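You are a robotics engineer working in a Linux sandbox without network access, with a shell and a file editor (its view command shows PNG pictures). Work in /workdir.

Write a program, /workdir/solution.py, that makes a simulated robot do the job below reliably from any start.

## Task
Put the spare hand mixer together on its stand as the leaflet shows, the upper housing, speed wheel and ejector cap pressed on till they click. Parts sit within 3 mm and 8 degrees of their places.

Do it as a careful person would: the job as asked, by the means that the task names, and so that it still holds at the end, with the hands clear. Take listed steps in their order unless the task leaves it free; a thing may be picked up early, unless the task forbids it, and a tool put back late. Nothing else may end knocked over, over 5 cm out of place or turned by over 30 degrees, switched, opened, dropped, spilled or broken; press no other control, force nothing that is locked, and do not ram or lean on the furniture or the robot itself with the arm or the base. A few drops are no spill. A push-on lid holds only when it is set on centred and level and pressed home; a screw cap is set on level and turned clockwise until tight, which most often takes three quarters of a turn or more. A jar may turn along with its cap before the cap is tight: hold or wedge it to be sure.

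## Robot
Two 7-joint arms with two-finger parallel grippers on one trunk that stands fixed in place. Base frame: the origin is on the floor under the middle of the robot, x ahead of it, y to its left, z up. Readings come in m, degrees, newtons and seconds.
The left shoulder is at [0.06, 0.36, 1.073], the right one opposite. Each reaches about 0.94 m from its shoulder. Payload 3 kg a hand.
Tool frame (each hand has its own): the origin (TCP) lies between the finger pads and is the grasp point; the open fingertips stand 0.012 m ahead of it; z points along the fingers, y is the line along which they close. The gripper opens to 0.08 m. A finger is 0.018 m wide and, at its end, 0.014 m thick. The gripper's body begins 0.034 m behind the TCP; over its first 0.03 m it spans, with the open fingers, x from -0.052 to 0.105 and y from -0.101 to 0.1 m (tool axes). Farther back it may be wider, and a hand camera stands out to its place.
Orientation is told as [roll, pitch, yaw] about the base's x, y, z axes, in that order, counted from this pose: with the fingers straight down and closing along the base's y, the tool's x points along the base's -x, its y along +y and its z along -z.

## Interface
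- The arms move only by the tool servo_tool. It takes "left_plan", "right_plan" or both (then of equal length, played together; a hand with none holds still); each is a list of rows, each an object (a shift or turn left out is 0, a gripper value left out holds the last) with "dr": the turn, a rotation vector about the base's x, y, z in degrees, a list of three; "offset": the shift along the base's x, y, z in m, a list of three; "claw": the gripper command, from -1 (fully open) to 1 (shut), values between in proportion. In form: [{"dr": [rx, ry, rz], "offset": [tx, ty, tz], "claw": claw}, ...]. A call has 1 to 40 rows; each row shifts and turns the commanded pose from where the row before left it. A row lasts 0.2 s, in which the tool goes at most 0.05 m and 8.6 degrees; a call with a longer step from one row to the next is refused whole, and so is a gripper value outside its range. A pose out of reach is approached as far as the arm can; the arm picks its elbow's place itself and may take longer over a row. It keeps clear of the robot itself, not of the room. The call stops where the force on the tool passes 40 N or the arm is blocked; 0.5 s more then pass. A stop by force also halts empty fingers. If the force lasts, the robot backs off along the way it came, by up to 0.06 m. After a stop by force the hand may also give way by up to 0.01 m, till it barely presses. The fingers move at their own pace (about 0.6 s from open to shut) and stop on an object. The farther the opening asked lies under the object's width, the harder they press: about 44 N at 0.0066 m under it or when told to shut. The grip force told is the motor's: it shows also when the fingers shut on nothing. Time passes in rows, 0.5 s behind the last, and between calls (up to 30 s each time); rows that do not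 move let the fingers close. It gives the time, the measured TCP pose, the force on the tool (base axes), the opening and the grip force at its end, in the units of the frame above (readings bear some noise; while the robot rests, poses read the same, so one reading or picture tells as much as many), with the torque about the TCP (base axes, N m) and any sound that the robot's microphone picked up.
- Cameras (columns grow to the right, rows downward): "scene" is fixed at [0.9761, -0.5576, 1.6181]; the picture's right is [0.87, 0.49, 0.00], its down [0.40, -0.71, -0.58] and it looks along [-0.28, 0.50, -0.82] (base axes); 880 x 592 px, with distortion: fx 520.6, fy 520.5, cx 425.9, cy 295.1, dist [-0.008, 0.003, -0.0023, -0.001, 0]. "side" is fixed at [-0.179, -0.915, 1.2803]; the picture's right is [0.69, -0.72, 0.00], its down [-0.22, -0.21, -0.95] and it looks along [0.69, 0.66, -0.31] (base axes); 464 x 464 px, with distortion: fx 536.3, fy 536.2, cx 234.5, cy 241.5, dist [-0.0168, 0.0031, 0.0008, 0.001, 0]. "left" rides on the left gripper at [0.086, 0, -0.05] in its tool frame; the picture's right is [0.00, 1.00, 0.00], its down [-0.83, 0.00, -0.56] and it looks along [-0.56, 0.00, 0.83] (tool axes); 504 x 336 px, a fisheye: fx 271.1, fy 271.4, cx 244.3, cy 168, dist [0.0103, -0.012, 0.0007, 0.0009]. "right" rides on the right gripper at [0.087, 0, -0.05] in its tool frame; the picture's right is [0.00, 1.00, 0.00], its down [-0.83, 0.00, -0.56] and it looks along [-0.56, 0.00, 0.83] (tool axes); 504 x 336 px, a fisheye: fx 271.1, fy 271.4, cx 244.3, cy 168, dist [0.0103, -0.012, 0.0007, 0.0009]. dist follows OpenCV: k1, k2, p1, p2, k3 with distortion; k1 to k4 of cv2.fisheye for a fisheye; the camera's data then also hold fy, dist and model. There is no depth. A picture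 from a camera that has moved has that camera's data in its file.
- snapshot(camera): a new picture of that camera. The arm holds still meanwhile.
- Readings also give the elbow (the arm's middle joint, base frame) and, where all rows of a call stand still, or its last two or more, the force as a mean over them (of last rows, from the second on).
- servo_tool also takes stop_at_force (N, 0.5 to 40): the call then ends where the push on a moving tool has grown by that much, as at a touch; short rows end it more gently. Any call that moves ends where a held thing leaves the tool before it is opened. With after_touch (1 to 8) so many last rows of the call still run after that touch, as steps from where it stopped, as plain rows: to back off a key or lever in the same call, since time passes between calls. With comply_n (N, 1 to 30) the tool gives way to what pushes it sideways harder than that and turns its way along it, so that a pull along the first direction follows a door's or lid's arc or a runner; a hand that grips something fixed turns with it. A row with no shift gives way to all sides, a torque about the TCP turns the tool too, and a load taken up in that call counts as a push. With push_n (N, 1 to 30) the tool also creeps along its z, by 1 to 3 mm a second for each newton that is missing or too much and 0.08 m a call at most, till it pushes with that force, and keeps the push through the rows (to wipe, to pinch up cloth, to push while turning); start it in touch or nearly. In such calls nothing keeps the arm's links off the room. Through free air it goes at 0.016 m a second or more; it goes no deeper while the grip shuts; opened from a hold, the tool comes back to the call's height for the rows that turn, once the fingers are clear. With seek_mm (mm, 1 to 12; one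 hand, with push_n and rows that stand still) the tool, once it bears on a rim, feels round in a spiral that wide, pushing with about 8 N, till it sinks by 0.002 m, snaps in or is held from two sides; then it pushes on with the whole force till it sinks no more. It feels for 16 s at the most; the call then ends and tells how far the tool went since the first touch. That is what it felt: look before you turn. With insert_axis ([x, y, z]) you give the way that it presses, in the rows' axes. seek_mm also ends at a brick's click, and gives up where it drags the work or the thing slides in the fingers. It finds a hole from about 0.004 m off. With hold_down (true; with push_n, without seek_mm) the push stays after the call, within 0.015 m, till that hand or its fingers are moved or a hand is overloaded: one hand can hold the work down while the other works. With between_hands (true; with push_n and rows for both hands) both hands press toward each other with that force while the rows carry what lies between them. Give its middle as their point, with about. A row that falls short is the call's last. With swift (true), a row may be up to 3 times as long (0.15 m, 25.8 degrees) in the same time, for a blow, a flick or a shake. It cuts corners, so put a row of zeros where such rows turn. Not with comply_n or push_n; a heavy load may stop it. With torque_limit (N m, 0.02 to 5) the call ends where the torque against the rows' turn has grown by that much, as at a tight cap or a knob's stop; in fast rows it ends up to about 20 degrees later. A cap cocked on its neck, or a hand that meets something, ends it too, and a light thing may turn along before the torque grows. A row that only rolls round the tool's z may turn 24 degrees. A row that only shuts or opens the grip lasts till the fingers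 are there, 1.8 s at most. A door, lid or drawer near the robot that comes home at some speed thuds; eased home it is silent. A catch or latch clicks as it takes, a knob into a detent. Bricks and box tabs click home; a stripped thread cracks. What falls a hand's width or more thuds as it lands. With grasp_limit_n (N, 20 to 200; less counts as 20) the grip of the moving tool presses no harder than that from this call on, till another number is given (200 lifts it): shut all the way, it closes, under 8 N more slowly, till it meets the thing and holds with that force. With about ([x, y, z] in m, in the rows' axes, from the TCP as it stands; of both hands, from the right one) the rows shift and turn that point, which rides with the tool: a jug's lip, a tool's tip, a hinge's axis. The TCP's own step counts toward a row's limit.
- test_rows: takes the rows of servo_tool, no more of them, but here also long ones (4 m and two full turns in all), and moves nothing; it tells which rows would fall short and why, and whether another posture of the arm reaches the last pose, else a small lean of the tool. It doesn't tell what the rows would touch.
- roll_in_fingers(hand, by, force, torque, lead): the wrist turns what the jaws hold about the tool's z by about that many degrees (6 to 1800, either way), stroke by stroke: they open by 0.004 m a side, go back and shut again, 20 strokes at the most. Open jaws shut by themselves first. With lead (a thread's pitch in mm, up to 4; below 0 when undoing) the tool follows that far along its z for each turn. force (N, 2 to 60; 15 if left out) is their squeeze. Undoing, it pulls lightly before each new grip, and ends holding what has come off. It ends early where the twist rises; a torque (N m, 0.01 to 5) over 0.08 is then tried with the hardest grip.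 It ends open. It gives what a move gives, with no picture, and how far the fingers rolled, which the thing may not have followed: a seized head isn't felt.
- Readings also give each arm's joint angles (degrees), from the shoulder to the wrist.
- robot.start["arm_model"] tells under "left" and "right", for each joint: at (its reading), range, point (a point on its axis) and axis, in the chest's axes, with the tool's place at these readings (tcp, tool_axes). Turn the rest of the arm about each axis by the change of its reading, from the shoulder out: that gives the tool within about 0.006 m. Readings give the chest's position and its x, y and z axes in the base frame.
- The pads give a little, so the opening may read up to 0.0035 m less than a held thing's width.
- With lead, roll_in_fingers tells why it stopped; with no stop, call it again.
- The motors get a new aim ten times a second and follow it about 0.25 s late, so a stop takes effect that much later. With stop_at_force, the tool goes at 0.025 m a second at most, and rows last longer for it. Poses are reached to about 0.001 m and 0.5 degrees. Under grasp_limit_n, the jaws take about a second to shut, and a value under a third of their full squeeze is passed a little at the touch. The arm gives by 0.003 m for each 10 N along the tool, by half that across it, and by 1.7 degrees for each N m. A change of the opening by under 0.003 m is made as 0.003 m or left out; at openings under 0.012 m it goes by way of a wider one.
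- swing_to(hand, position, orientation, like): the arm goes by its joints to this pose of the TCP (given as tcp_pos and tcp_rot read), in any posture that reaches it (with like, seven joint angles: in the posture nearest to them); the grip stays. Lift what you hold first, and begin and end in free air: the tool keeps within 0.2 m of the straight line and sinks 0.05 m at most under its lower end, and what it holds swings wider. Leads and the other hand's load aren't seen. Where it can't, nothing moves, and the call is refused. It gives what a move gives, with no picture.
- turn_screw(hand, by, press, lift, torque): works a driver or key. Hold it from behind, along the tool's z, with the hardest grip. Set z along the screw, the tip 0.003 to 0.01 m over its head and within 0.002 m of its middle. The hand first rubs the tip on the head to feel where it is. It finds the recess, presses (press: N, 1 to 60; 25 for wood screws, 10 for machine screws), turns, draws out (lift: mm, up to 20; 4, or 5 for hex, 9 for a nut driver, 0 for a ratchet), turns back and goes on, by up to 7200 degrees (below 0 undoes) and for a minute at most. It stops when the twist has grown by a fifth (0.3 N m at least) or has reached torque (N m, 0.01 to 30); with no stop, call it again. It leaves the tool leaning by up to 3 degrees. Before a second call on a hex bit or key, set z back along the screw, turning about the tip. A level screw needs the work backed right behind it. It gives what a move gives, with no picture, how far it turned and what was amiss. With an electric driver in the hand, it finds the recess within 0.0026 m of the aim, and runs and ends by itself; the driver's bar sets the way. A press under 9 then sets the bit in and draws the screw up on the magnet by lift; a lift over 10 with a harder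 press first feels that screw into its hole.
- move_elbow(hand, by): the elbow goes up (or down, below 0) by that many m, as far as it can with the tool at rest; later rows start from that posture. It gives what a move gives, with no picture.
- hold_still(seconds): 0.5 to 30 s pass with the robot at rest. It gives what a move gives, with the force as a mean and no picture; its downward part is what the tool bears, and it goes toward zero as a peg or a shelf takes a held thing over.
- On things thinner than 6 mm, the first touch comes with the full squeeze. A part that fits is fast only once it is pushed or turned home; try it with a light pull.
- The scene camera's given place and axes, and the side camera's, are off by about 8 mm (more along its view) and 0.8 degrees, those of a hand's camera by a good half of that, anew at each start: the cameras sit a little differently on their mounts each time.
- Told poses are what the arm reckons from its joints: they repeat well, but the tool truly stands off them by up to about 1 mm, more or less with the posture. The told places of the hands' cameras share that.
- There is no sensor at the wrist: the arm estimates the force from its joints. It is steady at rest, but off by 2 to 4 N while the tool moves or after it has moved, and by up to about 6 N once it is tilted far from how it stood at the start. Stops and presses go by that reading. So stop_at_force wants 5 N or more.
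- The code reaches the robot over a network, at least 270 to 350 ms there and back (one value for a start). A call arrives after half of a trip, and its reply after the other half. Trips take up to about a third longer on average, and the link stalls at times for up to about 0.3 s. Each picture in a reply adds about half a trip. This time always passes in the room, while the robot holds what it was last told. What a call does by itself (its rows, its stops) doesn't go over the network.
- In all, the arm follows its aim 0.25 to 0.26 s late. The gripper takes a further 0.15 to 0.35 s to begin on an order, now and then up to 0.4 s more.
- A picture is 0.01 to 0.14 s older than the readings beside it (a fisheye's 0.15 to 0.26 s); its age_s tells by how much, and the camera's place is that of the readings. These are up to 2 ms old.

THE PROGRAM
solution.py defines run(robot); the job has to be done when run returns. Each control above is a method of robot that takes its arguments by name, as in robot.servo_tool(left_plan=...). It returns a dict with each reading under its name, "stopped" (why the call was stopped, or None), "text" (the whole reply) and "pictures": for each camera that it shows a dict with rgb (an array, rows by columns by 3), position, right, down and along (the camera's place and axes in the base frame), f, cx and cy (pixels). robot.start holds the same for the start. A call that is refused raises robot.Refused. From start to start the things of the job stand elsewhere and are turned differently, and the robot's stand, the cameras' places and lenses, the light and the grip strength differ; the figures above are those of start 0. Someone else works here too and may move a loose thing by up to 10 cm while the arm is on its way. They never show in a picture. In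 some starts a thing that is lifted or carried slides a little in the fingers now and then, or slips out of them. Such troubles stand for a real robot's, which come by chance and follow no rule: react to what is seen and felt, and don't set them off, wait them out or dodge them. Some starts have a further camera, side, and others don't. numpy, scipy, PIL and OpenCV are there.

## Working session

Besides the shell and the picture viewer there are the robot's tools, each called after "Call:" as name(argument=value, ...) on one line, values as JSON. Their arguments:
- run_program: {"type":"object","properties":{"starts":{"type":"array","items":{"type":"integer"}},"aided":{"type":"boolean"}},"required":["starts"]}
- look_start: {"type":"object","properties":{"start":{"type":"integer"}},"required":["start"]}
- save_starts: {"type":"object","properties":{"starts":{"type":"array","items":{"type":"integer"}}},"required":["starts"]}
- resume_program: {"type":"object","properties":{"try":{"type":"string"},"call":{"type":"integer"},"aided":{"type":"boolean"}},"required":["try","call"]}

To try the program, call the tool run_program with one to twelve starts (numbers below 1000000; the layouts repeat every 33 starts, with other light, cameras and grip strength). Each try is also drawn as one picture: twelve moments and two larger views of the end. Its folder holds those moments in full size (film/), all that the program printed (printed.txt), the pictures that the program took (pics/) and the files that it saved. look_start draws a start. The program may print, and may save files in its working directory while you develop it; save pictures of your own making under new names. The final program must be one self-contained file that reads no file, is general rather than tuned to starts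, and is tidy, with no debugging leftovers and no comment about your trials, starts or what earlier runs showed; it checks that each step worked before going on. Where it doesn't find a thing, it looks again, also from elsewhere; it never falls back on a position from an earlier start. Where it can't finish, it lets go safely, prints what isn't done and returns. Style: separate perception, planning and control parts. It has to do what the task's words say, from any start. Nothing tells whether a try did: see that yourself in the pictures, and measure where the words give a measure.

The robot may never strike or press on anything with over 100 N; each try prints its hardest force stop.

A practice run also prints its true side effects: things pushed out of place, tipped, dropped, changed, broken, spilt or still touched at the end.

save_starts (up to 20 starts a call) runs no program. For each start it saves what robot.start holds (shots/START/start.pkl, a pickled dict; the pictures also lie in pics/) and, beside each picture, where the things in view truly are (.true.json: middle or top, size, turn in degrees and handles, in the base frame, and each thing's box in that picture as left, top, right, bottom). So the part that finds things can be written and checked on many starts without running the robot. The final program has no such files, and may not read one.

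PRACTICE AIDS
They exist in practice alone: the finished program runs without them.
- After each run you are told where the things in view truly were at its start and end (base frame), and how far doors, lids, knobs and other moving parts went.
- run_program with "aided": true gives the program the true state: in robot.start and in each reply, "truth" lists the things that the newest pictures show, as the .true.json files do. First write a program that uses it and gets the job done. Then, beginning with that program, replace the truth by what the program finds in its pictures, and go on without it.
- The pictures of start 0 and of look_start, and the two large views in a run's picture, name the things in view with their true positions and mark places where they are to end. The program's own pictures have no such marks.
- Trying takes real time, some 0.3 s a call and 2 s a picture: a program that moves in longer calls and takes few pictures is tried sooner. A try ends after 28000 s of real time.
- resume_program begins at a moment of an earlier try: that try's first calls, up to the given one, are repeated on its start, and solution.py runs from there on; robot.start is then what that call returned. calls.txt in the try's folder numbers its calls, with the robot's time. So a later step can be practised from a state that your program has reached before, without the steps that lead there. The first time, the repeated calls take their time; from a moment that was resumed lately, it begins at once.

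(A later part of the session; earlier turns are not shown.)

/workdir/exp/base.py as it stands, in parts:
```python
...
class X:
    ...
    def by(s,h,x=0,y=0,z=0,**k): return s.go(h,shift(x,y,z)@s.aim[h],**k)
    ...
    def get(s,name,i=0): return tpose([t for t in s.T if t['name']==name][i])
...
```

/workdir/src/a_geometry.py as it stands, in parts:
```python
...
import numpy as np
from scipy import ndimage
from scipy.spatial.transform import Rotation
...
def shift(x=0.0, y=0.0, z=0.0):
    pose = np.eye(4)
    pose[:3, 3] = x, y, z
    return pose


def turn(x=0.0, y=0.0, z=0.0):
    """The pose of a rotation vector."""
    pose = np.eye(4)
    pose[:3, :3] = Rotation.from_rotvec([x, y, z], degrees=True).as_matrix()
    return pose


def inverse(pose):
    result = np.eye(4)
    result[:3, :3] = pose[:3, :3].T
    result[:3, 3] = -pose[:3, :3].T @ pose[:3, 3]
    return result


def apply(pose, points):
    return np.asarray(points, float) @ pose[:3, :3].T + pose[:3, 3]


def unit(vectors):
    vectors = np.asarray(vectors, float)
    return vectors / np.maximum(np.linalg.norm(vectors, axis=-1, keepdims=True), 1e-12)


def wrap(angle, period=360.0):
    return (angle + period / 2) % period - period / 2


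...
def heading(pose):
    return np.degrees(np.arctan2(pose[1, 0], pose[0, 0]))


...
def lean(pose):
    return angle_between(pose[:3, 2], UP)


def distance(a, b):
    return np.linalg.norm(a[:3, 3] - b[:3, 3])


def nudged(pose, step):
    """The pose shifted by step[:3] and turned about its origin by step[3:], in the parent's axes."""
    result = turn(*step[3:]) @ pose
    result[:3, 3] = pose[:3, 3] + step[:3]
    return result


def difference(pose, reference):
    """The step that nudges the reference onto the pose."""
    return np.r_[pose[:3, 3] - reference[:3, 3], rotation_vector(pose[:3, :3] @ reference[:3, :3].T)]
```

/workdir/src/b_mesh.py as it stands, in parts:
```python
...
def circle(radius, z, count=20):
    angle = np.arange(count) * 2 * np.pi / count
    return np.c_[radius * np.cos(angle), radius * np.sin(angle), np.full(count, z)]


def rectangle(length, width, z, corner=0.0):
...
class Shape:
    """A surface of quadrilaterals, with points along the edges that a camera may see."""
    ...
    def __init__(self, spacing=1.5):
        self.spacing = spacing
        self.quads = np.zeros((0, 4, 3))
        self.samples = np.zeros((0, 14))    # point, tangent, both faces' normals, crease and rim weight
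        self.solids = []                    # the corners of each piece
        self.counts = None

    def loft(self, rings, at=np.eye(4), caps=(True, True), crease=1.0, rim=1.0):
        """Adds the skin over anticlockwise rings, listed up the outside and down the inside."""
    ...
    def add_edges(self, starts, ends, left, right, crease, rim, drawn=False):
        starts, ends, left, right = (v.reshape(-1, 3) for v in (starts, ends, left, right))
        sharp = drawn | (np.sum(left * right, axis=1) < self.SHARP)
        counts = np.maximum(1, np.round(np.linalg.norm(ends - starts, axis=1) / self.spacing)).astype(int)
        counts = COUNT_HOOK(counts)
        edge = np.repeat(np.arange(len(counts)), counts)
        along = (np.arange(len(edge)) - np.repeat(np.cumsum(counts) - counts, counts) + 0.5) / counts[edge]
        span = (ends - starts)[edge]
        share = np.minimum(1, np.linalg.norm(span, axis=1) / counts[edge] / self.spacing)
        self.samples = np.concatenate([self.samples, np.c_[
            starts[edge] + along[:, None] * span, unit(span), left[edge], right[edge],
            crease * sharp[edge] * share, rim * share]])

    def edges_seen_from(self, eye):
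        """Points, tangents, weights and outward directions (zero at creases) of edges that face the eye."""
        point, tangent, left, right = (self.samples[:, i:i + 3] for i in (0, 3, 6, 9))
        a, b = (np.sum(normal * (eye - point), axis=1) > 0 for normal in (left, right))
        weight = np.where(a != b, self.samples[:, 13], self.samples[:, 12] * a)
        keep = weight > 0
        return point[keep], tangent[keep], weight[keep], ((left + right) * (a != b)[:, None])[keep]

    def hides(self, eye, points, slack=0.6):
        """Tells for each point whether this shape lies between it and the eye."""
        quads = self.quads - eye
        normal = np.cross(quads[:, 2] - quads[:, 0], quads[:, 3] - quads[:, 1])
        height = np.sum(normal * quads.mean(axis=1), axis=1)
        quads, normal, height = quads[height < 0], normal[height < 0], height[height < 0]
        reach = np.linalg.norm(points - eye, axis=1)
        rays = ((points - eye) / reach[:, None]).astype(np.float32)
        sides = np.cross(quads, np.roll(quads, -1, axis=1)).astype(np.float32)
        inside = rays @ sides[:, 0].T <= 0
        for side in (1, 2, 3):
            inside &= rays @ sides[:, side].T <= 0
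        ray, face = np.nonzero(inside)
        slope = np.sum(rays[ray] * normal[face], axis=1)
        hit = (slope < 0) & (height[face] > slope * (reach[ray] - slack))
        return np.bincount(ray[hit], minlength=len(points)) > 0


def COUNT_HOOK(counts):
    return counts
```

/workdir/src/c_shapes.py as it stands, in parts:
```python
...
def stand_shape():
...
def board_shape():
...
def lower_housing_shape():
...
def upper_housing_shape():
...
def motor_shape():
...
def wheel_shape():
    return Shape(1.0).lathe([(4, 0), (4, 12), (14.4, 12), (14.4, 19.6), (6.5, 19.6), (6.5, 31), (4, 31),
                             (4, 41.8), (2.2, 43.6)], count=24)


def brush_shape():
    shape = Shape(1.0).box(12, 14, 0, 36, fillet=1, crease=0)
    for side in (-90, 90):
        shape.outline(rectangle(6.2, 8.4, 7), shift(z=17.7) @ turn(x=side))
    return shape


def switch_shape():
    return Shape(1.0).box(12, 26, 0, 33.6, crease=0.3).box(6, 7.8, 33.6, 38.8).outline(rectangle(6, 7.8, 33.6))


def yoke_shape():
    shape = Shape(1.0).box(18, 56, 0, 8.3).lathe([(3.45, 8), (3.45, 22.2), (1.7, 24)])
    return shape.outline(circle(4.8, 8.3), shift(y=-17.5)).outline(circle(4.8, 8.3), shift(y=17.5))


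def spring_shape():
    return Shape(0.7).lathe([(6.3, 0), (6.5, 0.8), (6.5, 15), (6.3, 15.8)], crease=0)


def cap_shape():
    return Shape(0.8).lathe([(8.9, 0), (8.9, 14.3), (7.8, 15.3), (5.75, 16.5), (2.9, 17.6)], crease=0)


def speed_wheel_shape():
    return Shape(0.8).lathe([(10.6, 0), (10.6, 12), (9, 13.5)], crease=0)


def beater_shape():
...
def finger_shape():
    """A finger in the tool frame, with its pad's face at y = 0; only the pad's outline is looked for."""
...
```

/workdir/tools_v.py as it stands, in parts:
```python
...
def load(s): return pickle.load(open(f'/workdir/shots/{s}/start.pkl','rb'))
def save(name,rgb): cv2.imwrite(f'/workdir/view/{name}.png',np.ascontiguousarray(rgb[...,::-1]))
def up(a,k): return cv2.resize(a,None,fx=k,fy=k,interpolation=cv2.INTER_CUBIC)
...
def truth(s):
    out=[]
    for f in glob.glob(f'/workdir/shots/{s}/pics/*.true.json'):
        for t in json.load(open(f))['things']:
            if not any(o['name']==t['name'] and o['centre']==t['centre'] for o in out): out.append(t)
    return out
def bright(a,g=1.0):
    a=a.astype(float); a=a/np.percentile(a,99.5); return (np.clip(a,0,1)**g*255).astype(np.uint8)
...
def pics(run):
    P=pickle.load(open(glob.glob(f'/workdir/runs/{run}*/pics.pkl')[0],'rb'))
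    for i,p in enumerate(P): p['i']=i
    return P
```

View /workdir/view/a.png

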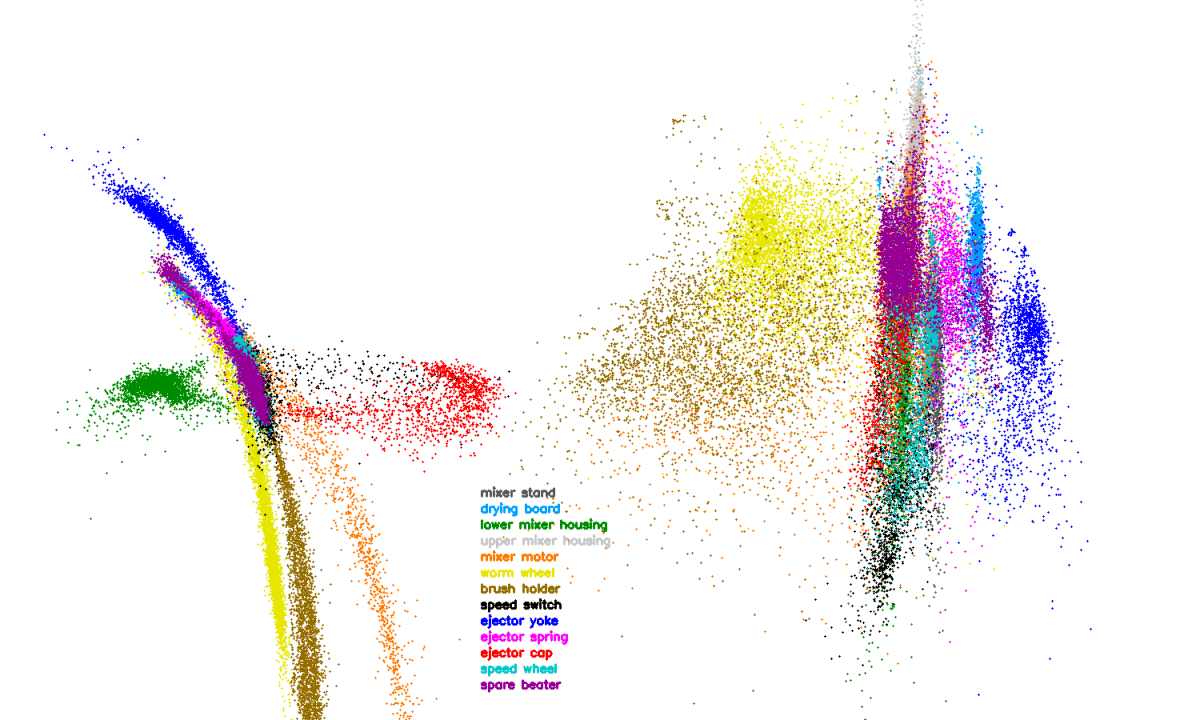

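```bash
cd /workdir; mkdir -p old; cp -r src old/src1; cat >> src/c_shapes.py <<'EOF'


def leaflet_shape():
    return Shape(5.0).loft([rectangle(420, 193, 0), rectangle(420, 3, 265)])


# Colours are ranges of log(red / green), log(blue / green) and log(brightness), less those of the table top.
GREEN = ((-0.90, -0.25), (-0.10, 0.20), (-2.5, 0.4))
LIGHT_BLUE = ((-0.50, -0.25), (0.30, 0.48), (-0.7, 0.3))
DARK_BLUE = ((-0.90, -0.20), (0.47, 1.00), (-2.0, 0.1))
RED = ((0.38, 1.40), (-0.20, 0.25), (-2.0, 0.3))
COPPER = ((0.29, 0.90), (-1.80, -0.20), (-1.8, 0.5))
BRASS = ((0.09, 0.34), (-1.80, -0.30), (-1.8, 0.6))
YELLOW = ((-0.10, 0.12), (-1.00, -0.20), (-1.5, 0.5))
GREY = ((-0.22, -0.01), (0.07, 0.33), (-1.6, -0.15))
BLACK = ((-0.15, 0.12), (-0.08, 0.28), (-2.8, -0.75))
WHITE = ((-0.14, -0.02), (0.05, 0.23), (-0.4, 0.9))
STEEL = ((-0.27, -0.02), (0.04, 0.31), (-1.8, 0.9))


class Kind:
    """A kind of thing and how to know it. Its first colour is the one that it is searched by."""

    def __init__(self, name, shape, colours, period=360):
        self.name, self.shape, self.colours = name, shape, colours
        self.period = period    # the turn about z after which it looks the same; 0 if it is round


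LEAFLET = Kind("leaflet", leaflet_shape(), [WHITE], 180)
BOARD = Kind("drying board", board_shape(), [LIGHT_BLUE])
STAND = Kind("stand", stand_shape(), [GREY, BLACK])
LOWER = Kind("lower housing", lower_housing_shape(), [GREEN])
MOTOR = Kind("motor", motor_shape(), [COPPER, GREY, WHITE, BLACK])
WHEEL = Kind("worm wheel", wheel_shape(), [YELLOW], 0)
BRUSH = Kind("brush holder", brush_shape(), [BRASS], 180)
SWITCH = Kind("speed switch", switch_shape(), [BLACK, RED], 180)
YOKE = Kind("ejector yoke", yoke_shape(), [DARK_BLUE], 180)
SPRING = Kind("ejector spring", spring_shape(), [STEEL], 0)
UPPER = Kind("upper housing", upper_housing_shape(), [WHITE, GREY])
CAP = Kind("ejector cap", cap_shape(), [RED], 0)
DIAL = Kind("speed wheel", speed_wheel_shape(), [GREY, BLACK], 0)
BEATER = Kind("beater", beater_shape(), [STEEL], 90)
FINGER = Kind("finger", finger_shape(), [BLACK])
EOF
python3 - <<'EOF'
s=open('src/b_mesh.py').read()
s=s.replace("        self.counts = None\n","").replace("        counts = COUNT_HOOK(counts)\n","")
s=s[:s.index('\n\ndef COUNT_HOOK')]
s=s.replace('''    def edges_seen_from(self, eye):''','''    @cached_property
    def cloud(self):
        """Points along all edges, about 2 mm apart."""
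        points = np.concatenate([self.samples[:, :3], *self.solids])
        return points[np.unique(np.round(points / 2), axis=0, return_index=True)[1]]

    @cached_property
    def bounds(self):
        return np.array([self.cloud.min(axis=0), self.cloud.max(axis=0)])

    @cached_property
    def middle(self):
        return self.bounds.mean(axis=0)

    @cached_property
    def radius(self):
        return np.linalg.norm(self.cloud - self.middle, axis=1).max()

    def edges_seen_from(self, eye):''')
s=s.replace('''        quads = self.quads - eye
        normal = np.cross(quads[:, 2] - quads[:, 0], quads[:, 3] - quads[:, 1])
        height = np.sum(normal * quads.mean(axis=1), axis=1)
        quads, normal, height = quads[height < 0], normal[height < 0], height[height < 0]
        reach = np.linalg.norm(points - eye, axis=1)
        rays = ((points - eye) / reach[:, None]).astype(np.float32)
''','''        reach = np.linalg.norm(points - eye, axis=1)
        rays = ((points - eye) / reach[:, None]).astype(np.float32)
        if not np.any(np.linalg.norm(np.cross(rays, self.middle - eye), axis=1) < self.radius):
            return np.zeros(len(points), bool)
        quads = self.quads - eye
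        normal = np.cross(quads[:, 2] - quads[:, 0], quads[:, 3] - quads[:, 1])
        height = np.sum(normal * quads.mean(axis=1), axis=1)
        quads, normal, height = quads[height < 0], normal[height < 0], height[height < 0]
''')
open('src/b_mesh.py','w').write(s)
EOF
cat > src/d_view.py <<'EOF'


class Body:
    """A thing with a pose and a belief about it, in the base frame or on a carrier: a hand or another body."""

    def __init__(self, kind, pose, carrier=None, spread=RESTING):
        self.kind, self.pose, self.carrier = kind, pose, carrier
        self.believe(spread)

    def believe(self, spread):
        self.prior, self.spread = self.pose, np.array(spread, float)
        return self

    def frame(self, tools=None):
        if isinstance(self.carrier, Body):
            return self.carrier.placed(tools)
        return np.eye(4) if self.carrier is None else tools[self.carrier]

    def placed(self, tools=None):
        return self.frame(tools) @ self.pose

    def centre(self, tools=None):
        return apply(self.placed(tools), self.kind.shape.middle)


# ======================================================================================
# Perception
# ======================================================================================

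GAMMA = 1.6
MARGIN = 64     # the widest search in a picture, in pixels


def camera_pose(picture):
    pose = shift(*1000 * np.array(picture["position"]))
    pose[:3, :3] = Rotation.from_matrix(np.array([picture[k] for k in ("right", "down", "along")]).T).as_matrix()
    return pose


def sample(image, pixels):
    """The image's values at a two-dimensional array of pixels."""
    pixels = pixels.astype(np.float32)
    return cv2.remap(image, pixels[..., 0], pixels[..., 1], cv2.INTER_LINEAR, borderMode=cv2.BORDER_REPLICATE)


class Camera(Body):
    """A camera's place on its hand or in the room, and the tint that the table top has in its pictures."""

    def __init__(self, picture, hand=None, tool=np.eye(4)):
        self.told = inverse(tool) @ camera_pose(picture)
        self.table_tint = None
        super().__init__(None, self.told, hand, (5, 5, 5, 0.5, 0.5, 0.5))


class View:
    """One picture, with its camera and the poses of both tools at the time."""

    def __init__(self, picture, camera, tools, opening=None):
        self.camera, self.tools = camera, dict(tools)
        self.size = np.array(picture["rgb"].shape[1::-1])
        self.focal = np.array([picture["f"], picture.get("fy", picture["f"])])
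        self.centre = np.array([picture["cx"], picture["cy"]])
        self.fisheye = picture.get("model") == "fisheye"
        self.dist = np.array(picture.get("dist", [0.0] * 5), float)
        rgb = picture["rgb"].astype(np.float32)
        self.smooth = cv2.GaussianBlur(rgb, (0, 0), 0.7)
        self.light = cv2.GaussianBlur((rgb / 255) ** GAMMA, (0, 0), 0.7)
        self.grain = max(0.8, float(np.percentile(np.linalg.norm(np.diff(self.smooth, axis=1), axis=2), 35)))
        self.fingers, self.masks = [], {}
        if camera.carrier:
            self.tools[camera.carrier] = camera_pose(picture) @ inverse(camera.told)
            self.fingers = [Body(FINGER, turn(z=a) @ shift(y=opening / 2), camera.carrier) for a in (0, 180)]

    @property
    def pose(self):
        return self.camera.placed(self.tools)

    @property
    def eye(self):
        return self.pose[:3, 3]

    def project(self, points):
        local = apply(inverse(self.pose), points)
        flat, depth, k = local[..., :2], local[..., 2:], self.dist
        if self.fisheye:
            radius = np.maximum(np.linalg.norm(flat, axis=-1, keepdims=True), 1e-9)
            angle = np.minimum(np.arctan2(radius, depth), 1.5)
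            flat = flat / radius * angle * np.polyval([k[3], k[2], k[1], k[0], 1], angle ** 2)
        else:
            flat = np.clip(flat / np.maximum(depth, 1.0), -2, 2)
            square = np.sum(flat ** 2, axis=-1, keepdims=True)
            cross = 2 * flat[..., :1] * flat[..., 1:]
            flat = (flat * np.polyval([k[4], k[1], k[0], 1], square)
                    + cross * k[[2, 3]] + (square + 2 * flat ** 2) * k[[3, 2]])
        return flat * self.focal + self.centre

    def rays(self, pixels):
        flat, k = (np.asarray(pixels, float) - self.centre) / self.focal, self.dist
        if self.fisheye:
            bent = np.maximum(np.linalg.norm(flat, axis=-1, keepdims=True), 1e-9)
            angle = bent
            for _ in range(3):
                angle = bent / np.polyval([k[3], k[2], k[1], k[0], 1], angle ** 2)
            local = np.concatenate([flat / bent * np.sin(angle), np.cos(angle)], axis=-1)
        else:
            flat = flat / np.polyval([k[4], k[1], k[0], 1], np.sum(flat ** 2, axis=-1, keepdims=True))
            local = unit(np.concatenate([flat, np.ones_like(flat[..., :1])], axis=-1))
        return local @ self.pose[:3, :3].T

    def on_level(self, pixels, z):
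        """Where the rays through these pixels meet the height z."""
        rays = self.rays(pixels)
        return self.eye + rays * (z - self.eye[2]) / np.minimum(rays[..., 2:], -1e-3)

    def shows(self, pixels, border=3):
        inside = np.all((pixels >= border) & (pixels <= self.size - 1 - border), axis=-1)
        return inside & (np.linalg.norm((pixels - self.centre) / self.focal, axis=-1) < 1.0)

    def scale(self, point):
        """Pixels for each mm at this point."""
        return self.focal[0] / np.linalg.norm(point - self.eye)

    def over_table(self, z):
        """The pixels whose rays meet the height z over the work area."""
        pixels = np.dstack(np.meshgrid(*map(np.arange, self.size)))
        points = self.on_level(pixels, z)[..., :2]
        return np.all((points > WORK_AREA[0]) & (points < WORK_AREA[1]), axis=2) & self.shows(pixels)

    def covered(self, bodies):
        """The pixels that these bodies take up."""
        mask = np.zeros(self.size[::-1], np.uint8)
        for body in bodies:
            pose = body.placed(self.tools)
            for solid in body.kind.shape.solids:
                cv2.fillConvexPoly(mask, cv2.convexHull(self.project(apply(pose, solid)).round().astype(np.int32)), 1)
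        return mask

    @cached_property
    def ridges(self):
        """For each of eight directions, how surely each pixel lies on an edge across that direction."""
        dx, dy = (cv2.Sobel(self.smooth, cv2.CV_32F, *order) / (8 * self.grain) for order in ((1, 0), (0, 1)))
        xx, xy, yy = (np.sum(a * b, axis=2) for a, b in ((dx, dx), (dx, dy), (dy, dy)))
        maps = []
        for angle in np.arange(8) * np.pi / 8:
            c, s = float(np.cos(angle)), float(np.sin(angle))
            square = np.maximum(c * c * xx + 2 * c * s * xy + s * s * yy, 0)
            crest = np.maximum(np.sqrt(square) - cv2.GaussianBlur(np.sqrt(square), (0, 0), 2.5), 0)
            value = crest ** 2 / (crest ** 2 + 2) * (square / (xx + yy + 1e-6)) ** 3
            maps.append(np.pad(cv2.GaussianBlur(value, (0, 0), 0.8), MARGIN))
        return np.array(maps)

    @cached_property
    def tints(self):
        """Each pixel's colour against that of the table top, which cancels the light and the camera's cast."""
        red, green, blue = np.moveaxis(np.log(self.smooth + 4), 2, 0)
        tints = np.dstack([red - green, blue - green, np.log(self.smooth.mean(axis=2) + 4)])
        if self.camera.table_tint is None:
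            self.camera.table_tint = np.median(tints[self.over_table(TABLE_HEIGHT)], axis=0)
        table = self.camera.table_tint.copy()
        bare = np.all(np.abs(tints[..., :2] - table[:2]) < 0.03, axis=2)
        if bare.mean() > 0.03:
            table[2] = np.median(tints[bare, 2])
        return tints - table

    def coloured(self, colours):
        """The pixels that have one of these colours."""
        key = tuple(colours)
        if key not in self.masks:
            ranges = [cv2.inRange(self.tints, *np.array(colour).T) for colour in colours]
            self.masks[key] = (np.max(ranges, axis=0) > 0).astype(np.float32)
        return self.masks[key]
EOF
python3 - <<'EOF'
s=open('src/c_shapes.py').read()
s+='''
TABLE_HEIGHT = 740.0                            # a first guess, which the survey corrects
WORK_AREA = np.array([[545, -680], [1010, 480]])

# How far a pose may be off: along and about x, y and z of its frame.
RESTING = (20, 20, 0.3, 0.2, 0.2, 20)
'''
open('src/c_shapes.py','w').write(s)
EOF
cat > src/e_fit.py <<'EOF'


class Edges:
    """The edges of a body that a view shows, and where the picture has them."""

    def __init__(self, view, body, others=()):
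        self.view, self.body = view, body
        pose, shape = body.placed(view.tools), body.kind.shape
        points, tangents, weights, outward = shape.edges_seen_from(apply(inverse(pose), view.eye))
        keep = ~shape.hides(apply(inverse(pose), view.eye), points)
        whole = weights[keep].sum()
        keep &= view.shows(view.project(apply(pose, points)))
        for blocker in (*others, *view.fingers):
            if blocker is not body:
                back = inverse(blocker.placed(view.tools))
                keep[keep] = ~blocker.kind.shape.hides(apply(back, view.eye), apply(back @ pose, points[keep]))
        self.points, self.in_sight = points[keep], weights[keep].sum() / (whole + 1e-9)
        world = apply(pose, self.points)
        self.pixels = view.project(world)
        run = view.project(world + 0.5 * tangents[keep] @ pose[:3, :3].T) - self.pixels
        self.weights = weights[keep] * np.minimum(1, np.linalg.norm(run, axis=1) * shape.spacing / 1.5)
        self.along = unit(run)
        self.across = self.along[:, ::-1] * [1, -1]
        out = view.project(world + 0.5 * outward[keep] @ pose[:3, :3].T) - self.pixels
        self.inward = -self.across * np.sign(np.sum(out * self.across, axis=1, keepdims=True))
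        self.found, self.trust = np.zeros(len(world)), np.zeros(len(world))

    def mean(self, values):
        return np.tensordot(self.weights.astype(np.float32), values, 1) / (self.weights.sum() + 1e-3)

    def strengths(self, offsets):
        """How sharply the colour changes across each edge point, at these offsets in pixels."""
        ends = np.r_[offsets - 0.25, offsets[-1] + 0.25]
        line = self.pixels[:, None] + ends[None, :, None] * self.across[:, None]
        profile = sum(sample(self.view.light, line + k * self.along[:, None]) for k in (-1.2, 0, 1.2)) / 3
        gain = 255 / GAMMA * (profile.mean(axis=1, keepdims=True) + 0.005) ** (1 / GAMMA - 1)
        return np.linalg.norm(np.diff(profile, axis=1) * gain, axis=2) * 2 / self.view.grain

    def match(self, reach):
        """Picks the likeliest picture edge within reach pixels of each point."""
        if len(self.points):
            offsets = np.arange(-np.ceil(reach) - 0.5, np.ceil(reach) + 0.75, 0.5)
            strength = self.strengths(offsets)
            before, middle, after = strength[:, :-2], strength[:, 1:-1], strength[:, 2:]
            crest = (middle >= before) & (middle > after)
            value = crest * middle ** 2 / (middle ** 2 + 25) * middle ** 0.25
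            best = np.argmax(value * np.exp(-(offsets[1:-1] / reach) ** 2), axis=1)
            a, b, c, crest = (v[np.arange(len(best)), best] for v in (before, middle, after, crest))
            self.found = offsets[1:-1][best] + 0.25 * crest * (a - c) / np.minimum(a - 2 * b + c, -1e-6)
            self.trust = crest * b ** 2 / (b ** 2 + 25)
        return self

    def assume(self, pixel_shift):
        self.found, self.trust = self.across @ pixel_shift, np.ones(len(self.points))
        return self

    def scores(self, reach, by_colour=True):
        """The evidence for the edges, and for the body's colour inside them, under each shift of the picture."""
        def windows(image, pixels, *layer):
            column, row = (np.round(pixels).astype(int) + MARGIN - reach).T
            return sliding_window_view(image, (2 * reach + 1,) * 2, axis=(-2, -1))[(*layer, row, column)]

        direction = np.round(np.arctan2(self.across[:, 1], self.across[:, 0]) / np.pi * 8).astype(int) % 8
        scores = self.mean(windows(self.view.ridges, self.pixels, direction))
        if by_colour:
            mask = np.pad(self.view.coloured(self.body.kind.colours), MARGIN)
            inside, outside = (self.mean(windows(mask, self.pixels + k * self.inward)) for k in (2, -2))
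            scores = scores + 0.4 * inside - 0.2 * outside
        return scores

    def misses(self):
        """The distances in pixels to the matched edges, the points, and the distances' slopes by them."""
        world = apply(self.body.placed(self.view.tools), self.points)
        moved = self.view.project(world + np.r_[np.zeros((1, 3)), 0.1 * np.eye(3)][:, None])
        offset = np.sum((moved - self.pixels) * self.across, axis=2)
        return offset[0] - self.found, world, (offset[1:] - offset[0]).T / 0.1

    def support(self):
        """The share of the edges that the picture confirms."""
        self.match(2)
        return float(self.mean(self.trust * np.exp(-(self.found / 1.2) ** 2)))

    def likeness(self):
        """From 0 to 1: how well the picture shows this body here, by its edges and its colours."""
        if self.weights.sum() < 5:
            return 0.0
        colours = self.body.kind.colours
        inside = sample(self.view.coloured(colours), (self.pixels + 2 * self.inward)[None])[0]
        return self.support() * (1.0 if STEEL in colours else min(1.0, float(self.mean(inside)) / 0.6))


def pose_slopes(slopes, points, body, tools):
    """The slopes of picture distances by a shift and a turn of the body in its frame."""
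    origin, axes = body.placed(tools)[:3, 3], body.frame(tools)[:3, :3]
    return np.c_[slopes @ axes, np.radians(np.cross(points - origin, slopes)) @ axes]


def solve(matched, unknowns, tolerance=100.0):
    """Moves the unknown bodies and cameras so that the edges come to lie where they were found."""
    slot = {unknown: slice(6 * i, 6 * i + 6) for i, unknown in enumerate(unknowns)}
    firmness = np.concatenate([unknown.spread ** -2 for unknown in unknowns])
    for _ in range(3):
        normal = np.diag(firmness)
        pull = firmness * np.concatenate([difference(u.prior, u.pose) for u in unknowns])
        for edges in matched:
            miss, world, slopes = edges.misses()
            jacobian = np.zeros((len(miss), len(pull)))
            for unknown, sign in ((edges.body, 1), (edges.view.camera, -1)):
                if unknown in slot:
                    jacobian[:, slot[unknown]] = sign * pose_slopes(slopes, world, unknown, edges.view.tools)
            weight = edges.weights * edges.trust / (1 + (miss / tolerance) ** 2) ** 2
            normal += jacobian.T @ (jacobian * weight[:, None])
            pull -= jacobian.T @ (weight * miss)
        step = np.linalg.solve(normal, pull)
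        for unknown in unknowns:
            unknown.pose = nudged(unknown.pose, step[slot[unknown]])


def fit(sightings, unknowns, others=(), reaches=(4, 3, 2, 2)):
    """Matches and solves the (view, body) sightings in turn, each time within fewer pixels."""
    for reach in reaches:
        solve([Edges(view, body, others).match(reach) for view, body in sightings], unknowns, 0.35 * reach)


def peak(scores):
    """The shift at which a square of scores is highest, and that score."""
    row, column = np.unravel_index(np.argmax(scores), scores.shape)
    return np.array([column, row]) - len(scores) // 2, scores[row, column]
EOF
cat > src/f_find.py <<'EOF'


def find_mount(view):
    """Finds how a hand's camera sits on its mount, from the two finger pads in its picture."""
    camera, reach, guesses = view.camera, 45, []
    for along in range(-15, 16, 3):
        camera.pose = camera.told @ shift(z=along)
        pads = [Edges(view, finger) for finger in view.fingers]
        scores = [pad.scores(reach, by_colour=False) for pad in pads]
        guesses.append((*peak(sum(ndimage.maximum_filter(s, 5) for s in scores)), camera.pose, pads, scores))
    common, _, camera.pose, pads, scores = max(guesses, key=lambda guess: guess[1])
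    column, row = common + reach
    for pad, score in zip(pads, scores):
        pad.assume(common + peak(np.pad(score, 3)[row:row + 7, column:column + 7])[0])
    solve(pads, [camera])
    fit([(view, finger) for finger in view.fingers], [camera])
    return min(Edges(view, finger).support() for finger in view.fingers)


def best_match(view, body, poses, others, reach, keep=3):
    """Tries the body at these poses, each within reach mm, refines the best and tells how like it is."""
    tried = []
    for pose in poses:
        body.pose = pose
        edges = Edges(view, body, others)
        pixels = int(np.clip(reach * view.scale(body.centre(view.tools)), 2, MARGIN - 4))
        offset, score = peak(edges.scores(pixels, by_colour=STEEL not in body.kind.colours))
        tried.append((score * min(1, 2 * edges.in_sight), pose, edges.assume(offset)))
    results = []
    for _, pose, edges in sorted(tried, key=lambda t: -t[0])[:keep]:
        body.pose = body.prior = pose
        solve([edges], [body])
        fit([(view, body)], [body], others)
        edges = Edges(view, body, others)
        results.append((edges.likeness() * min(1, 3 * edges.in_sight), body.pose))
    likeness, body.pose = max(results, key=lambda result: result[0])
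    return likeness


def colour_spots(view, kind, level, others):
    """Where patches of the kind's colour lie over the table, those nearest to its size first."""
    shape = kind.shape
    height = level + shape.middle[2]
    taken = cv2.dilate(view.covered([*others, *view.fingers]), np.ones((5, 5), np.uint8))
    mask = (view.coloured(kind.colours[:1]) > 0) & view.over_table(level + shape.middle[2] / 2) & (taken == 0)
    mask = ndimage.binary_opening(mask, np.ones((2, 2)))
    labels, count = ndimage.label(ndimage.binary_dilation(mask, iterations=10 if kind is MOTOR else 2))
    spots = []
    for label in range(1, count + 1):
        pixels = np.argwhere(mask & (labels == label))[:, ::-1]
        spot = view.on_level(pixels.mean(axis=0), height)
        extents = np.sort(np.ptp(shape.bounds, axis=0))
        share = len(pixels) / view.scale(spot) ** 2 / (extents[1] * extents[2])
        if len(pixels) > 8 and 0.03 < share < 4:
            spots.append((abs(np.log(share / 0.7)), spot))
    return [spot for _, spot in sorted(spots, key=lambda s: s[0])]


def recognise(view, kind, level, others, rests=(np.eye(4),), spots=None):
    """Looks for a thing of this kind that rests on the level in one of these ways: (likeness, body)."""
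    shape, best = kind.shape, (0.0, None)
    step = np.clip(600 / shape.radius, 6, 20)
    for spot in (colour_spots(view, kind, level, others) if spots is None else spots)[:4]:
        poses = []
        for rest in rests:
            period = kind.period if lean(rest) < 1 else 360
            for yaw in np.arange(0, max(period, 1), step):
                pose = shift(z=level) @ turn(z=yaw) @ rest
                middle = apply(pose, shape.middle)
                poses.append(shift(*view.on_level(view.project(spot), middle[2]) - middle) @ pose)
        body = Body(kind, poses[0])
        likeness = best_match(view, body, poses, others, 6 + 0.3 * shape.radius, 3 if kind.period != 360 else 5)
        best = max(best, (likeness, body), key=lambda found: found[0])
        if likeness > 0.6:
            break
    return best
EOF
sed -i 's/^from scipy import ndimage/from numpy.lib.stride_tricks import sliding_window_view\nfrom scipy import ndimage/' src/a_geometry.py
cat > dev.py <<'EOF'
"""development helpers"""
import glob,types,sys,pickle,json,cv2,time,numpy as np
from tools_v import *
np.set_printoptions(suppress=True,precision=2,linewidth=200)
def source(): return ''.join(open(f).read() for f in sorted(glob.glob('/workdir/src/*.py')))
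open('/tmp/SRC.py','w').write(source())
exec(compile(source(),'/tmp/SRC.py','exec'),globals())
KIND={'mixer stand':STAND,'drying board':BOARD,'lower mixer housing':LOWER,'upper mixer housing':UPPER,'mixer motor':MOTOR,'worm wheel':WHEEL,'brush holder':BRUSH,'speed switch':SWITCH,'ejector yoke':YOKE,'ejector spring':SPRING,'ejector cap':CAP,'speed wheel':DIAL,'spare beater':BEATER,'leaflet':LEAFLET}
def tpose(t): return shift(t['centre'][0]*1000,t['centre'][1]*1000,t['foot_top_z'][0]*1000)@turn(z=t['yaw'])@shift(3*(t['name']=='mixer motor'))
def tb(t): b=Body(KIND[t['name']],tpose(t));b.tilt=t.get('tilt',0);return b
def tbs(T): return [tb(t) for t in T or [] if t['name'] in KIND]
def rd_pose(r,h):
    T=shift(*np.array(r[h+'_tcp_pos'])*1000);T[:3,:3]=Rotation.from_euler('xyz',r[h+'_tcp_rot'],degrees=True).as_matrix()@np.diag([-1,1,-1]);return T
def rd_tools(r): return {h:rd_pose(r,h) for h in('left','right')}
def start_view(s,h):
    S=load(s) if isinstance(s,int) else s;p=S['pictures'][h]
    if h in('scene','side'): return View(p,Camera(p),rd_tools(S))
    v=View(p,Camera(p,h,rd_pose(S,h)),rd_tools(S),80);find_mount(v);v.tints;return v
def run_views(run,s):
    C={h:start_view(s,h).camera for h in('left','right','scene')};V=[]
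    for p in pics(run):
        h=p['cam'];v=View(p,C[h],rd_tools(p['read']),p['read'].get(h+'_gripper_width',0)*1000);v.truth=tbs(p['truth']);v.tag=p.get('tag');V.append(v)
    return V
def overlay(v,bodies,k=3,others=(),pad=12,flip=True):
    im=up(bright(v.smooth,0.8),k).copy();allp=[]
    for b in bodies:
        e=Edges(v,b,list(others)+list(bodies)).match(2);allp.append(e.pixels)
        for p,f,t in zip(e.pixels,e.found,e.trust):
            c=(0,255,0) if abs(f)<0.7 and t>.3 else (255,0,0) if t>.3 else (0,0,255)
            cv2.circle(im,tuple(np.round(((p+.5)*k-.5)*4).astype(int)),3 if k<2.5 else 4,c,-1,cv2.LINE_AA,2)
    a=np.concatenate(allp) if allp else []
    if len(a) and pad is not None:
        lo=np.maximum(a.min(0)-pad,0)*k;hi=(a.max(0)+pad)*k
        im=im[int(lo[1]):int(hi[1]),int(lo[0]):int(hi[0])]
    return np.ascontiguousarray(im[::-1,::-1]) if flip and v.camera.carrier else im
def mosaic(ims,name,W=1600):
    rows=[[]];w=0
    for i in ims:
        if i.shape[1]>W: i=cv2.resize(i,None,fx=W/i.shape[1]-1e-3,fy=W/i.shape[1]-1e-3,interpolation=cv2.INTER_AREA)
        if w+i.shape[1]>W: rows.append([]);w=0
        rows[-1].append(i);w+=i.shape[1]
    out=[]
    for r in rows:
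        if not r: continue
        h=max(i.shape[0] for i in r);a=np.zeros((h,W,3),np.uint8);x=0
        for i in r: a[:i.shape[0],x:x+i.shape[1]]=i;x+=i.shape[1]
        out.append(a)
    save(name,np.vstack(out))
def perr(b,T):
    c=[t for t in T if t.kind is b.kind]
    if not c: return np.full(3,np.nan)
    t=min(c,key=lambda t:distance(t.pose,b.pose));d=difference(b.pose,t.pose);return np.r_[d[:2],wrap(heading(b.pose)-heading(t.pose),b.kind.period) if b.kind.period else 0]
EOF
mv m[0-9]*.py c1.py data.py body.py old/; cat > r1.py <<'EOF'
from dev import *
import collections
R=collections.defaultdict(list)
for s in range(int(sys.argv[1]),33,4):
    T=tbs(truth(s))
    for h,kinds in(('right',(STAND,UPPER,MOTOR,YOKE,BRUSH,BRUSH,SWITCH,CAP,DIAL,LEAFLET)),('left',(BOARD,LOWER,WHEEL,WHEEL))):
        v=start_view(s,h);found=[]
        for k in kinds:
            t=time.time();l,b=recognise(v,k,740+8*(k is WHEEL),found);vis=[round(float(Edges(v,x,T).in_sight),2) for x in T if x.kind is k]
            if b and l>.25: found.append(b)
            R[k.name].append(f"{s}:{l:.2f}"+(f" {perr(b,T).round(0)}" if b and not np.abs(perr(b,T)).max()<4 else '')+(f" vis{vis}" if vis and min(vis)<.8 else '')+(f" t{time.time()-t:.0f}" if time.time()-t>3 else ''))
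for k in R: print(k,' | '.join(R[k]))
EOF
export OMP_NUM_THREADS=1; (python3 r1.py 0 > /tmp/o0 2>&1 &) ; python3 r1.py 1; sleep 5; cat /tmp/o0
```

```text
stand 1:0.63 | 5:0.43 t9 | 9:0.68 | 13:0.71 | 17:0.71 t3 | 21:0.51 [ 221. -248.    5.] t9 | 25:0.62 | 29:0.75 [nan nan nan]
upper housing 1:0.72 | 5:0.64 | 9:0.59 [-4.  9. -2.] vis[0.43] | 13:0.77 | 17:0.82 | 21:0.57 vis[0.69] t3 | 25:0.69 | 29:0.49 [51. 27. 50.]
motor 1:0.72 | 5:0.54 | 9:0.75 | 13:0.80 | 17:0.79 | 21:0.70 | 25:0.66 | 29:0.75 [ 4.  2. -0.]
ejector yoke 1:0.84 | 5:0.72 | 9:0.77 | 13:0.81 | 17:0.90 | 21:0.80 | 25:0.78 | 29:0.77 [5. 1. 1.]
brush holder 1:0.85 | 1:0.82 | 5:0.67 | 5:0.59 | 9:0.87 | 9:0.83 [ 1. -0.  6.] | 13:0.85 | 13:0.84 | 17:0.84 | 17:0.82 | 21:0.84 [-1. -0. -5.] | 21:0.86 | 25:0.86 | 25:0.79 | 29:0.91 [ 5.  1. 77.] | 29:0.88 [5. 2. 4.]
speed switch 1:0.76 [-0. -2.  7.] | 5:0.69 | 9:0.68 [ 1.  0. -5.] | 13:0.83 | 17:0.78 | 21:0.67 [-1.  1. -6.] | 25:0.68 [-2. -2.  7.] | 29:0.72 [ 6.  1. -6.]
ejector cap 1:0.94 | 5:0.84 | 9:0.93 | 13:0.93 | 17:0.92 | 21:0.92 | 25:0.91 | 29:0.96 [7. 1. 0.]
speed wheel 1:0.94 | 5:0.73 | 9:0.86 | 13:0.87 | 17:0.94 | 21:0.91 | 25:0.91 | 29:0.95 [7. 1. 0.]
leaflet 1:0.12 [nan nan nan] | 5:0.09 [nan nan nan] | 9:0.18 [nan nan nan] | 13:0.08 [nan nan nan] | 17:0.22 [nan nan nan] | 21:0.10 [nan nan nan] | 25:0.11 [nan nan nan] | 29:0.17 [nan nan nan]
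drying board 1:0.77 [ 2. -5. -1.] | 5:0.81 | 9:0.83 | 13:0.88 [nan nan nan] | 17:0.87 | 21:0.91 [nan nan nan] | 25:0.90 | 29:0.66
lower housing 1:0.50 | 5:0.59 | 9:0.58 | 13:0.61 t3 | 17:0.66 t5 | 21:0.68 | 25:0.69 t4 | 29:0.48
worm wheel 1:0.00 | 1:0.00 | 5:0.00 | 5:0.00 | 9:0.00 | 9:0.00 | 13:0.00 | 13:0.00 | 17:0.00 | 17:0.00 | 21:0.00 | 21:0.00 | 25:0.00 | 25:0.00 | 29:0.00 | 29:0.00
stand 0:0.56 [-4. -1.  0.] t5 | 4:0.66 | 8:0.68 | 12:0.66 [-4.  2.  0.] | 16:0.72 | 20:0.69 t3 | 24:0.65 | 28:0.64 | 32:0.61
upper housing 0:0.37 [ 30.  88. 115.] | 4:0.75 | 8:0.70 | 12:0.72 | 16:0.53 [  13.   38. -179.] | 20:0.69 | 24:0.40 [ 43. 115. -14.] | 28:0.45 [ 0.  7. -2.] vis[0.77] | 32:0.61 [ -0.  -1. 180.]
motor 0:0.63 | 4:0.74 | 8:0.76 | 12:0.73 | 16:0.71 | 20:0.76 | 24:0.73 | 28:0.67 | 32:0.73
ejector yoke 0:0.76 | 4:0.76 | 8:0.86 | 12:0.87 | 16:0.85 | 20:0.72 | 24:0.64 | 28:0.76 | 32:0.75
brush holder 0:0.78 [-3. -2. -6.] | 0:0.80 | 4:0.84 | 4:0.83 [ 2. -1. -4.] | 8:0.86 | 8:0.86 | 12:0.85 | 12:0.73 | 16:0.87 | 16:0.87 | 20:0.85 | 20:0.84 | 24:0.83 [ 1. -4. 75.] | 24:0.84 | 28:0.87 | 28:0.80 | 32:0.82 | 32:0.79
speed switch 0:0.68 | 4:0.74 | 8:0.75 | 12:0.82 | 16:0.72 | 20:0.65 [ 0.  1. -4.] | 24:0.72 [ 1. -3. -5.] | 28:0.70 | 32:0.68 [-0.  0. -4.]
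ejector cap 0:0.92 | 4:0.90 | 8:0.94 | 12:0.93 | 16:0.95 | 20:0.92 | 24:0.89 [ 1. -5.  0.] | 28:0.93 | 32:0.92
speed wheel 0:0.91 | 4:0.93 | 8:0.95 | 12:0.94 | 16:0.94 | 20:0.92 | 24:0.92 | 28:0.90 | 32:0.92
leaflet 0:0.15 [nan nan nan] | 4:0.17 [nan nan nan] | 8:0.09 [nan nan nan] | 12:0.08 [nan nan nan] | 16:0.24 [nan nan nan] | 20:0.20 [nan nan nan] | 24:0.18 [nan nan nan] | 28:0.14 [nan nan nan] | 32:0.14 [nan nan nan]
drying board 0:0.77 | 4:0.82 [nan nan nan] | 8:0.84 | 12:0.85 [nan nan nan] | 16:0.83 [nan nan nan] | 20:0.75 [nan nan nan] | 24:0.80 [nan nan nan] | 28:0.86 | 32:0.89 [nan nan nan]
lower housing 0:0.58 | 4:0.53 | 8:0.54 | 12:0.54 t3 | 16:0.64 t3 | 20:0.43 t4 | 24:0.68 vis[0.79] | 28:0.59 | 32:0.64 vis[0.67]
worm wheel 0:0.00 | 0:0.00 | 4:0.00 | 4:0.00 | 8:0.00 | 8:0.00 | 12:0.00 | 12:0.00 | 16:0.00 vis[0.31, 1.0] | 16:0.00 vis[0.31, 1.0] | 20:0.00 | 20:0.00 | 24:0.00 | 24:0.00 | 28:0.00 | 28:0.00 | 32:0.00 | 32:0.00
```

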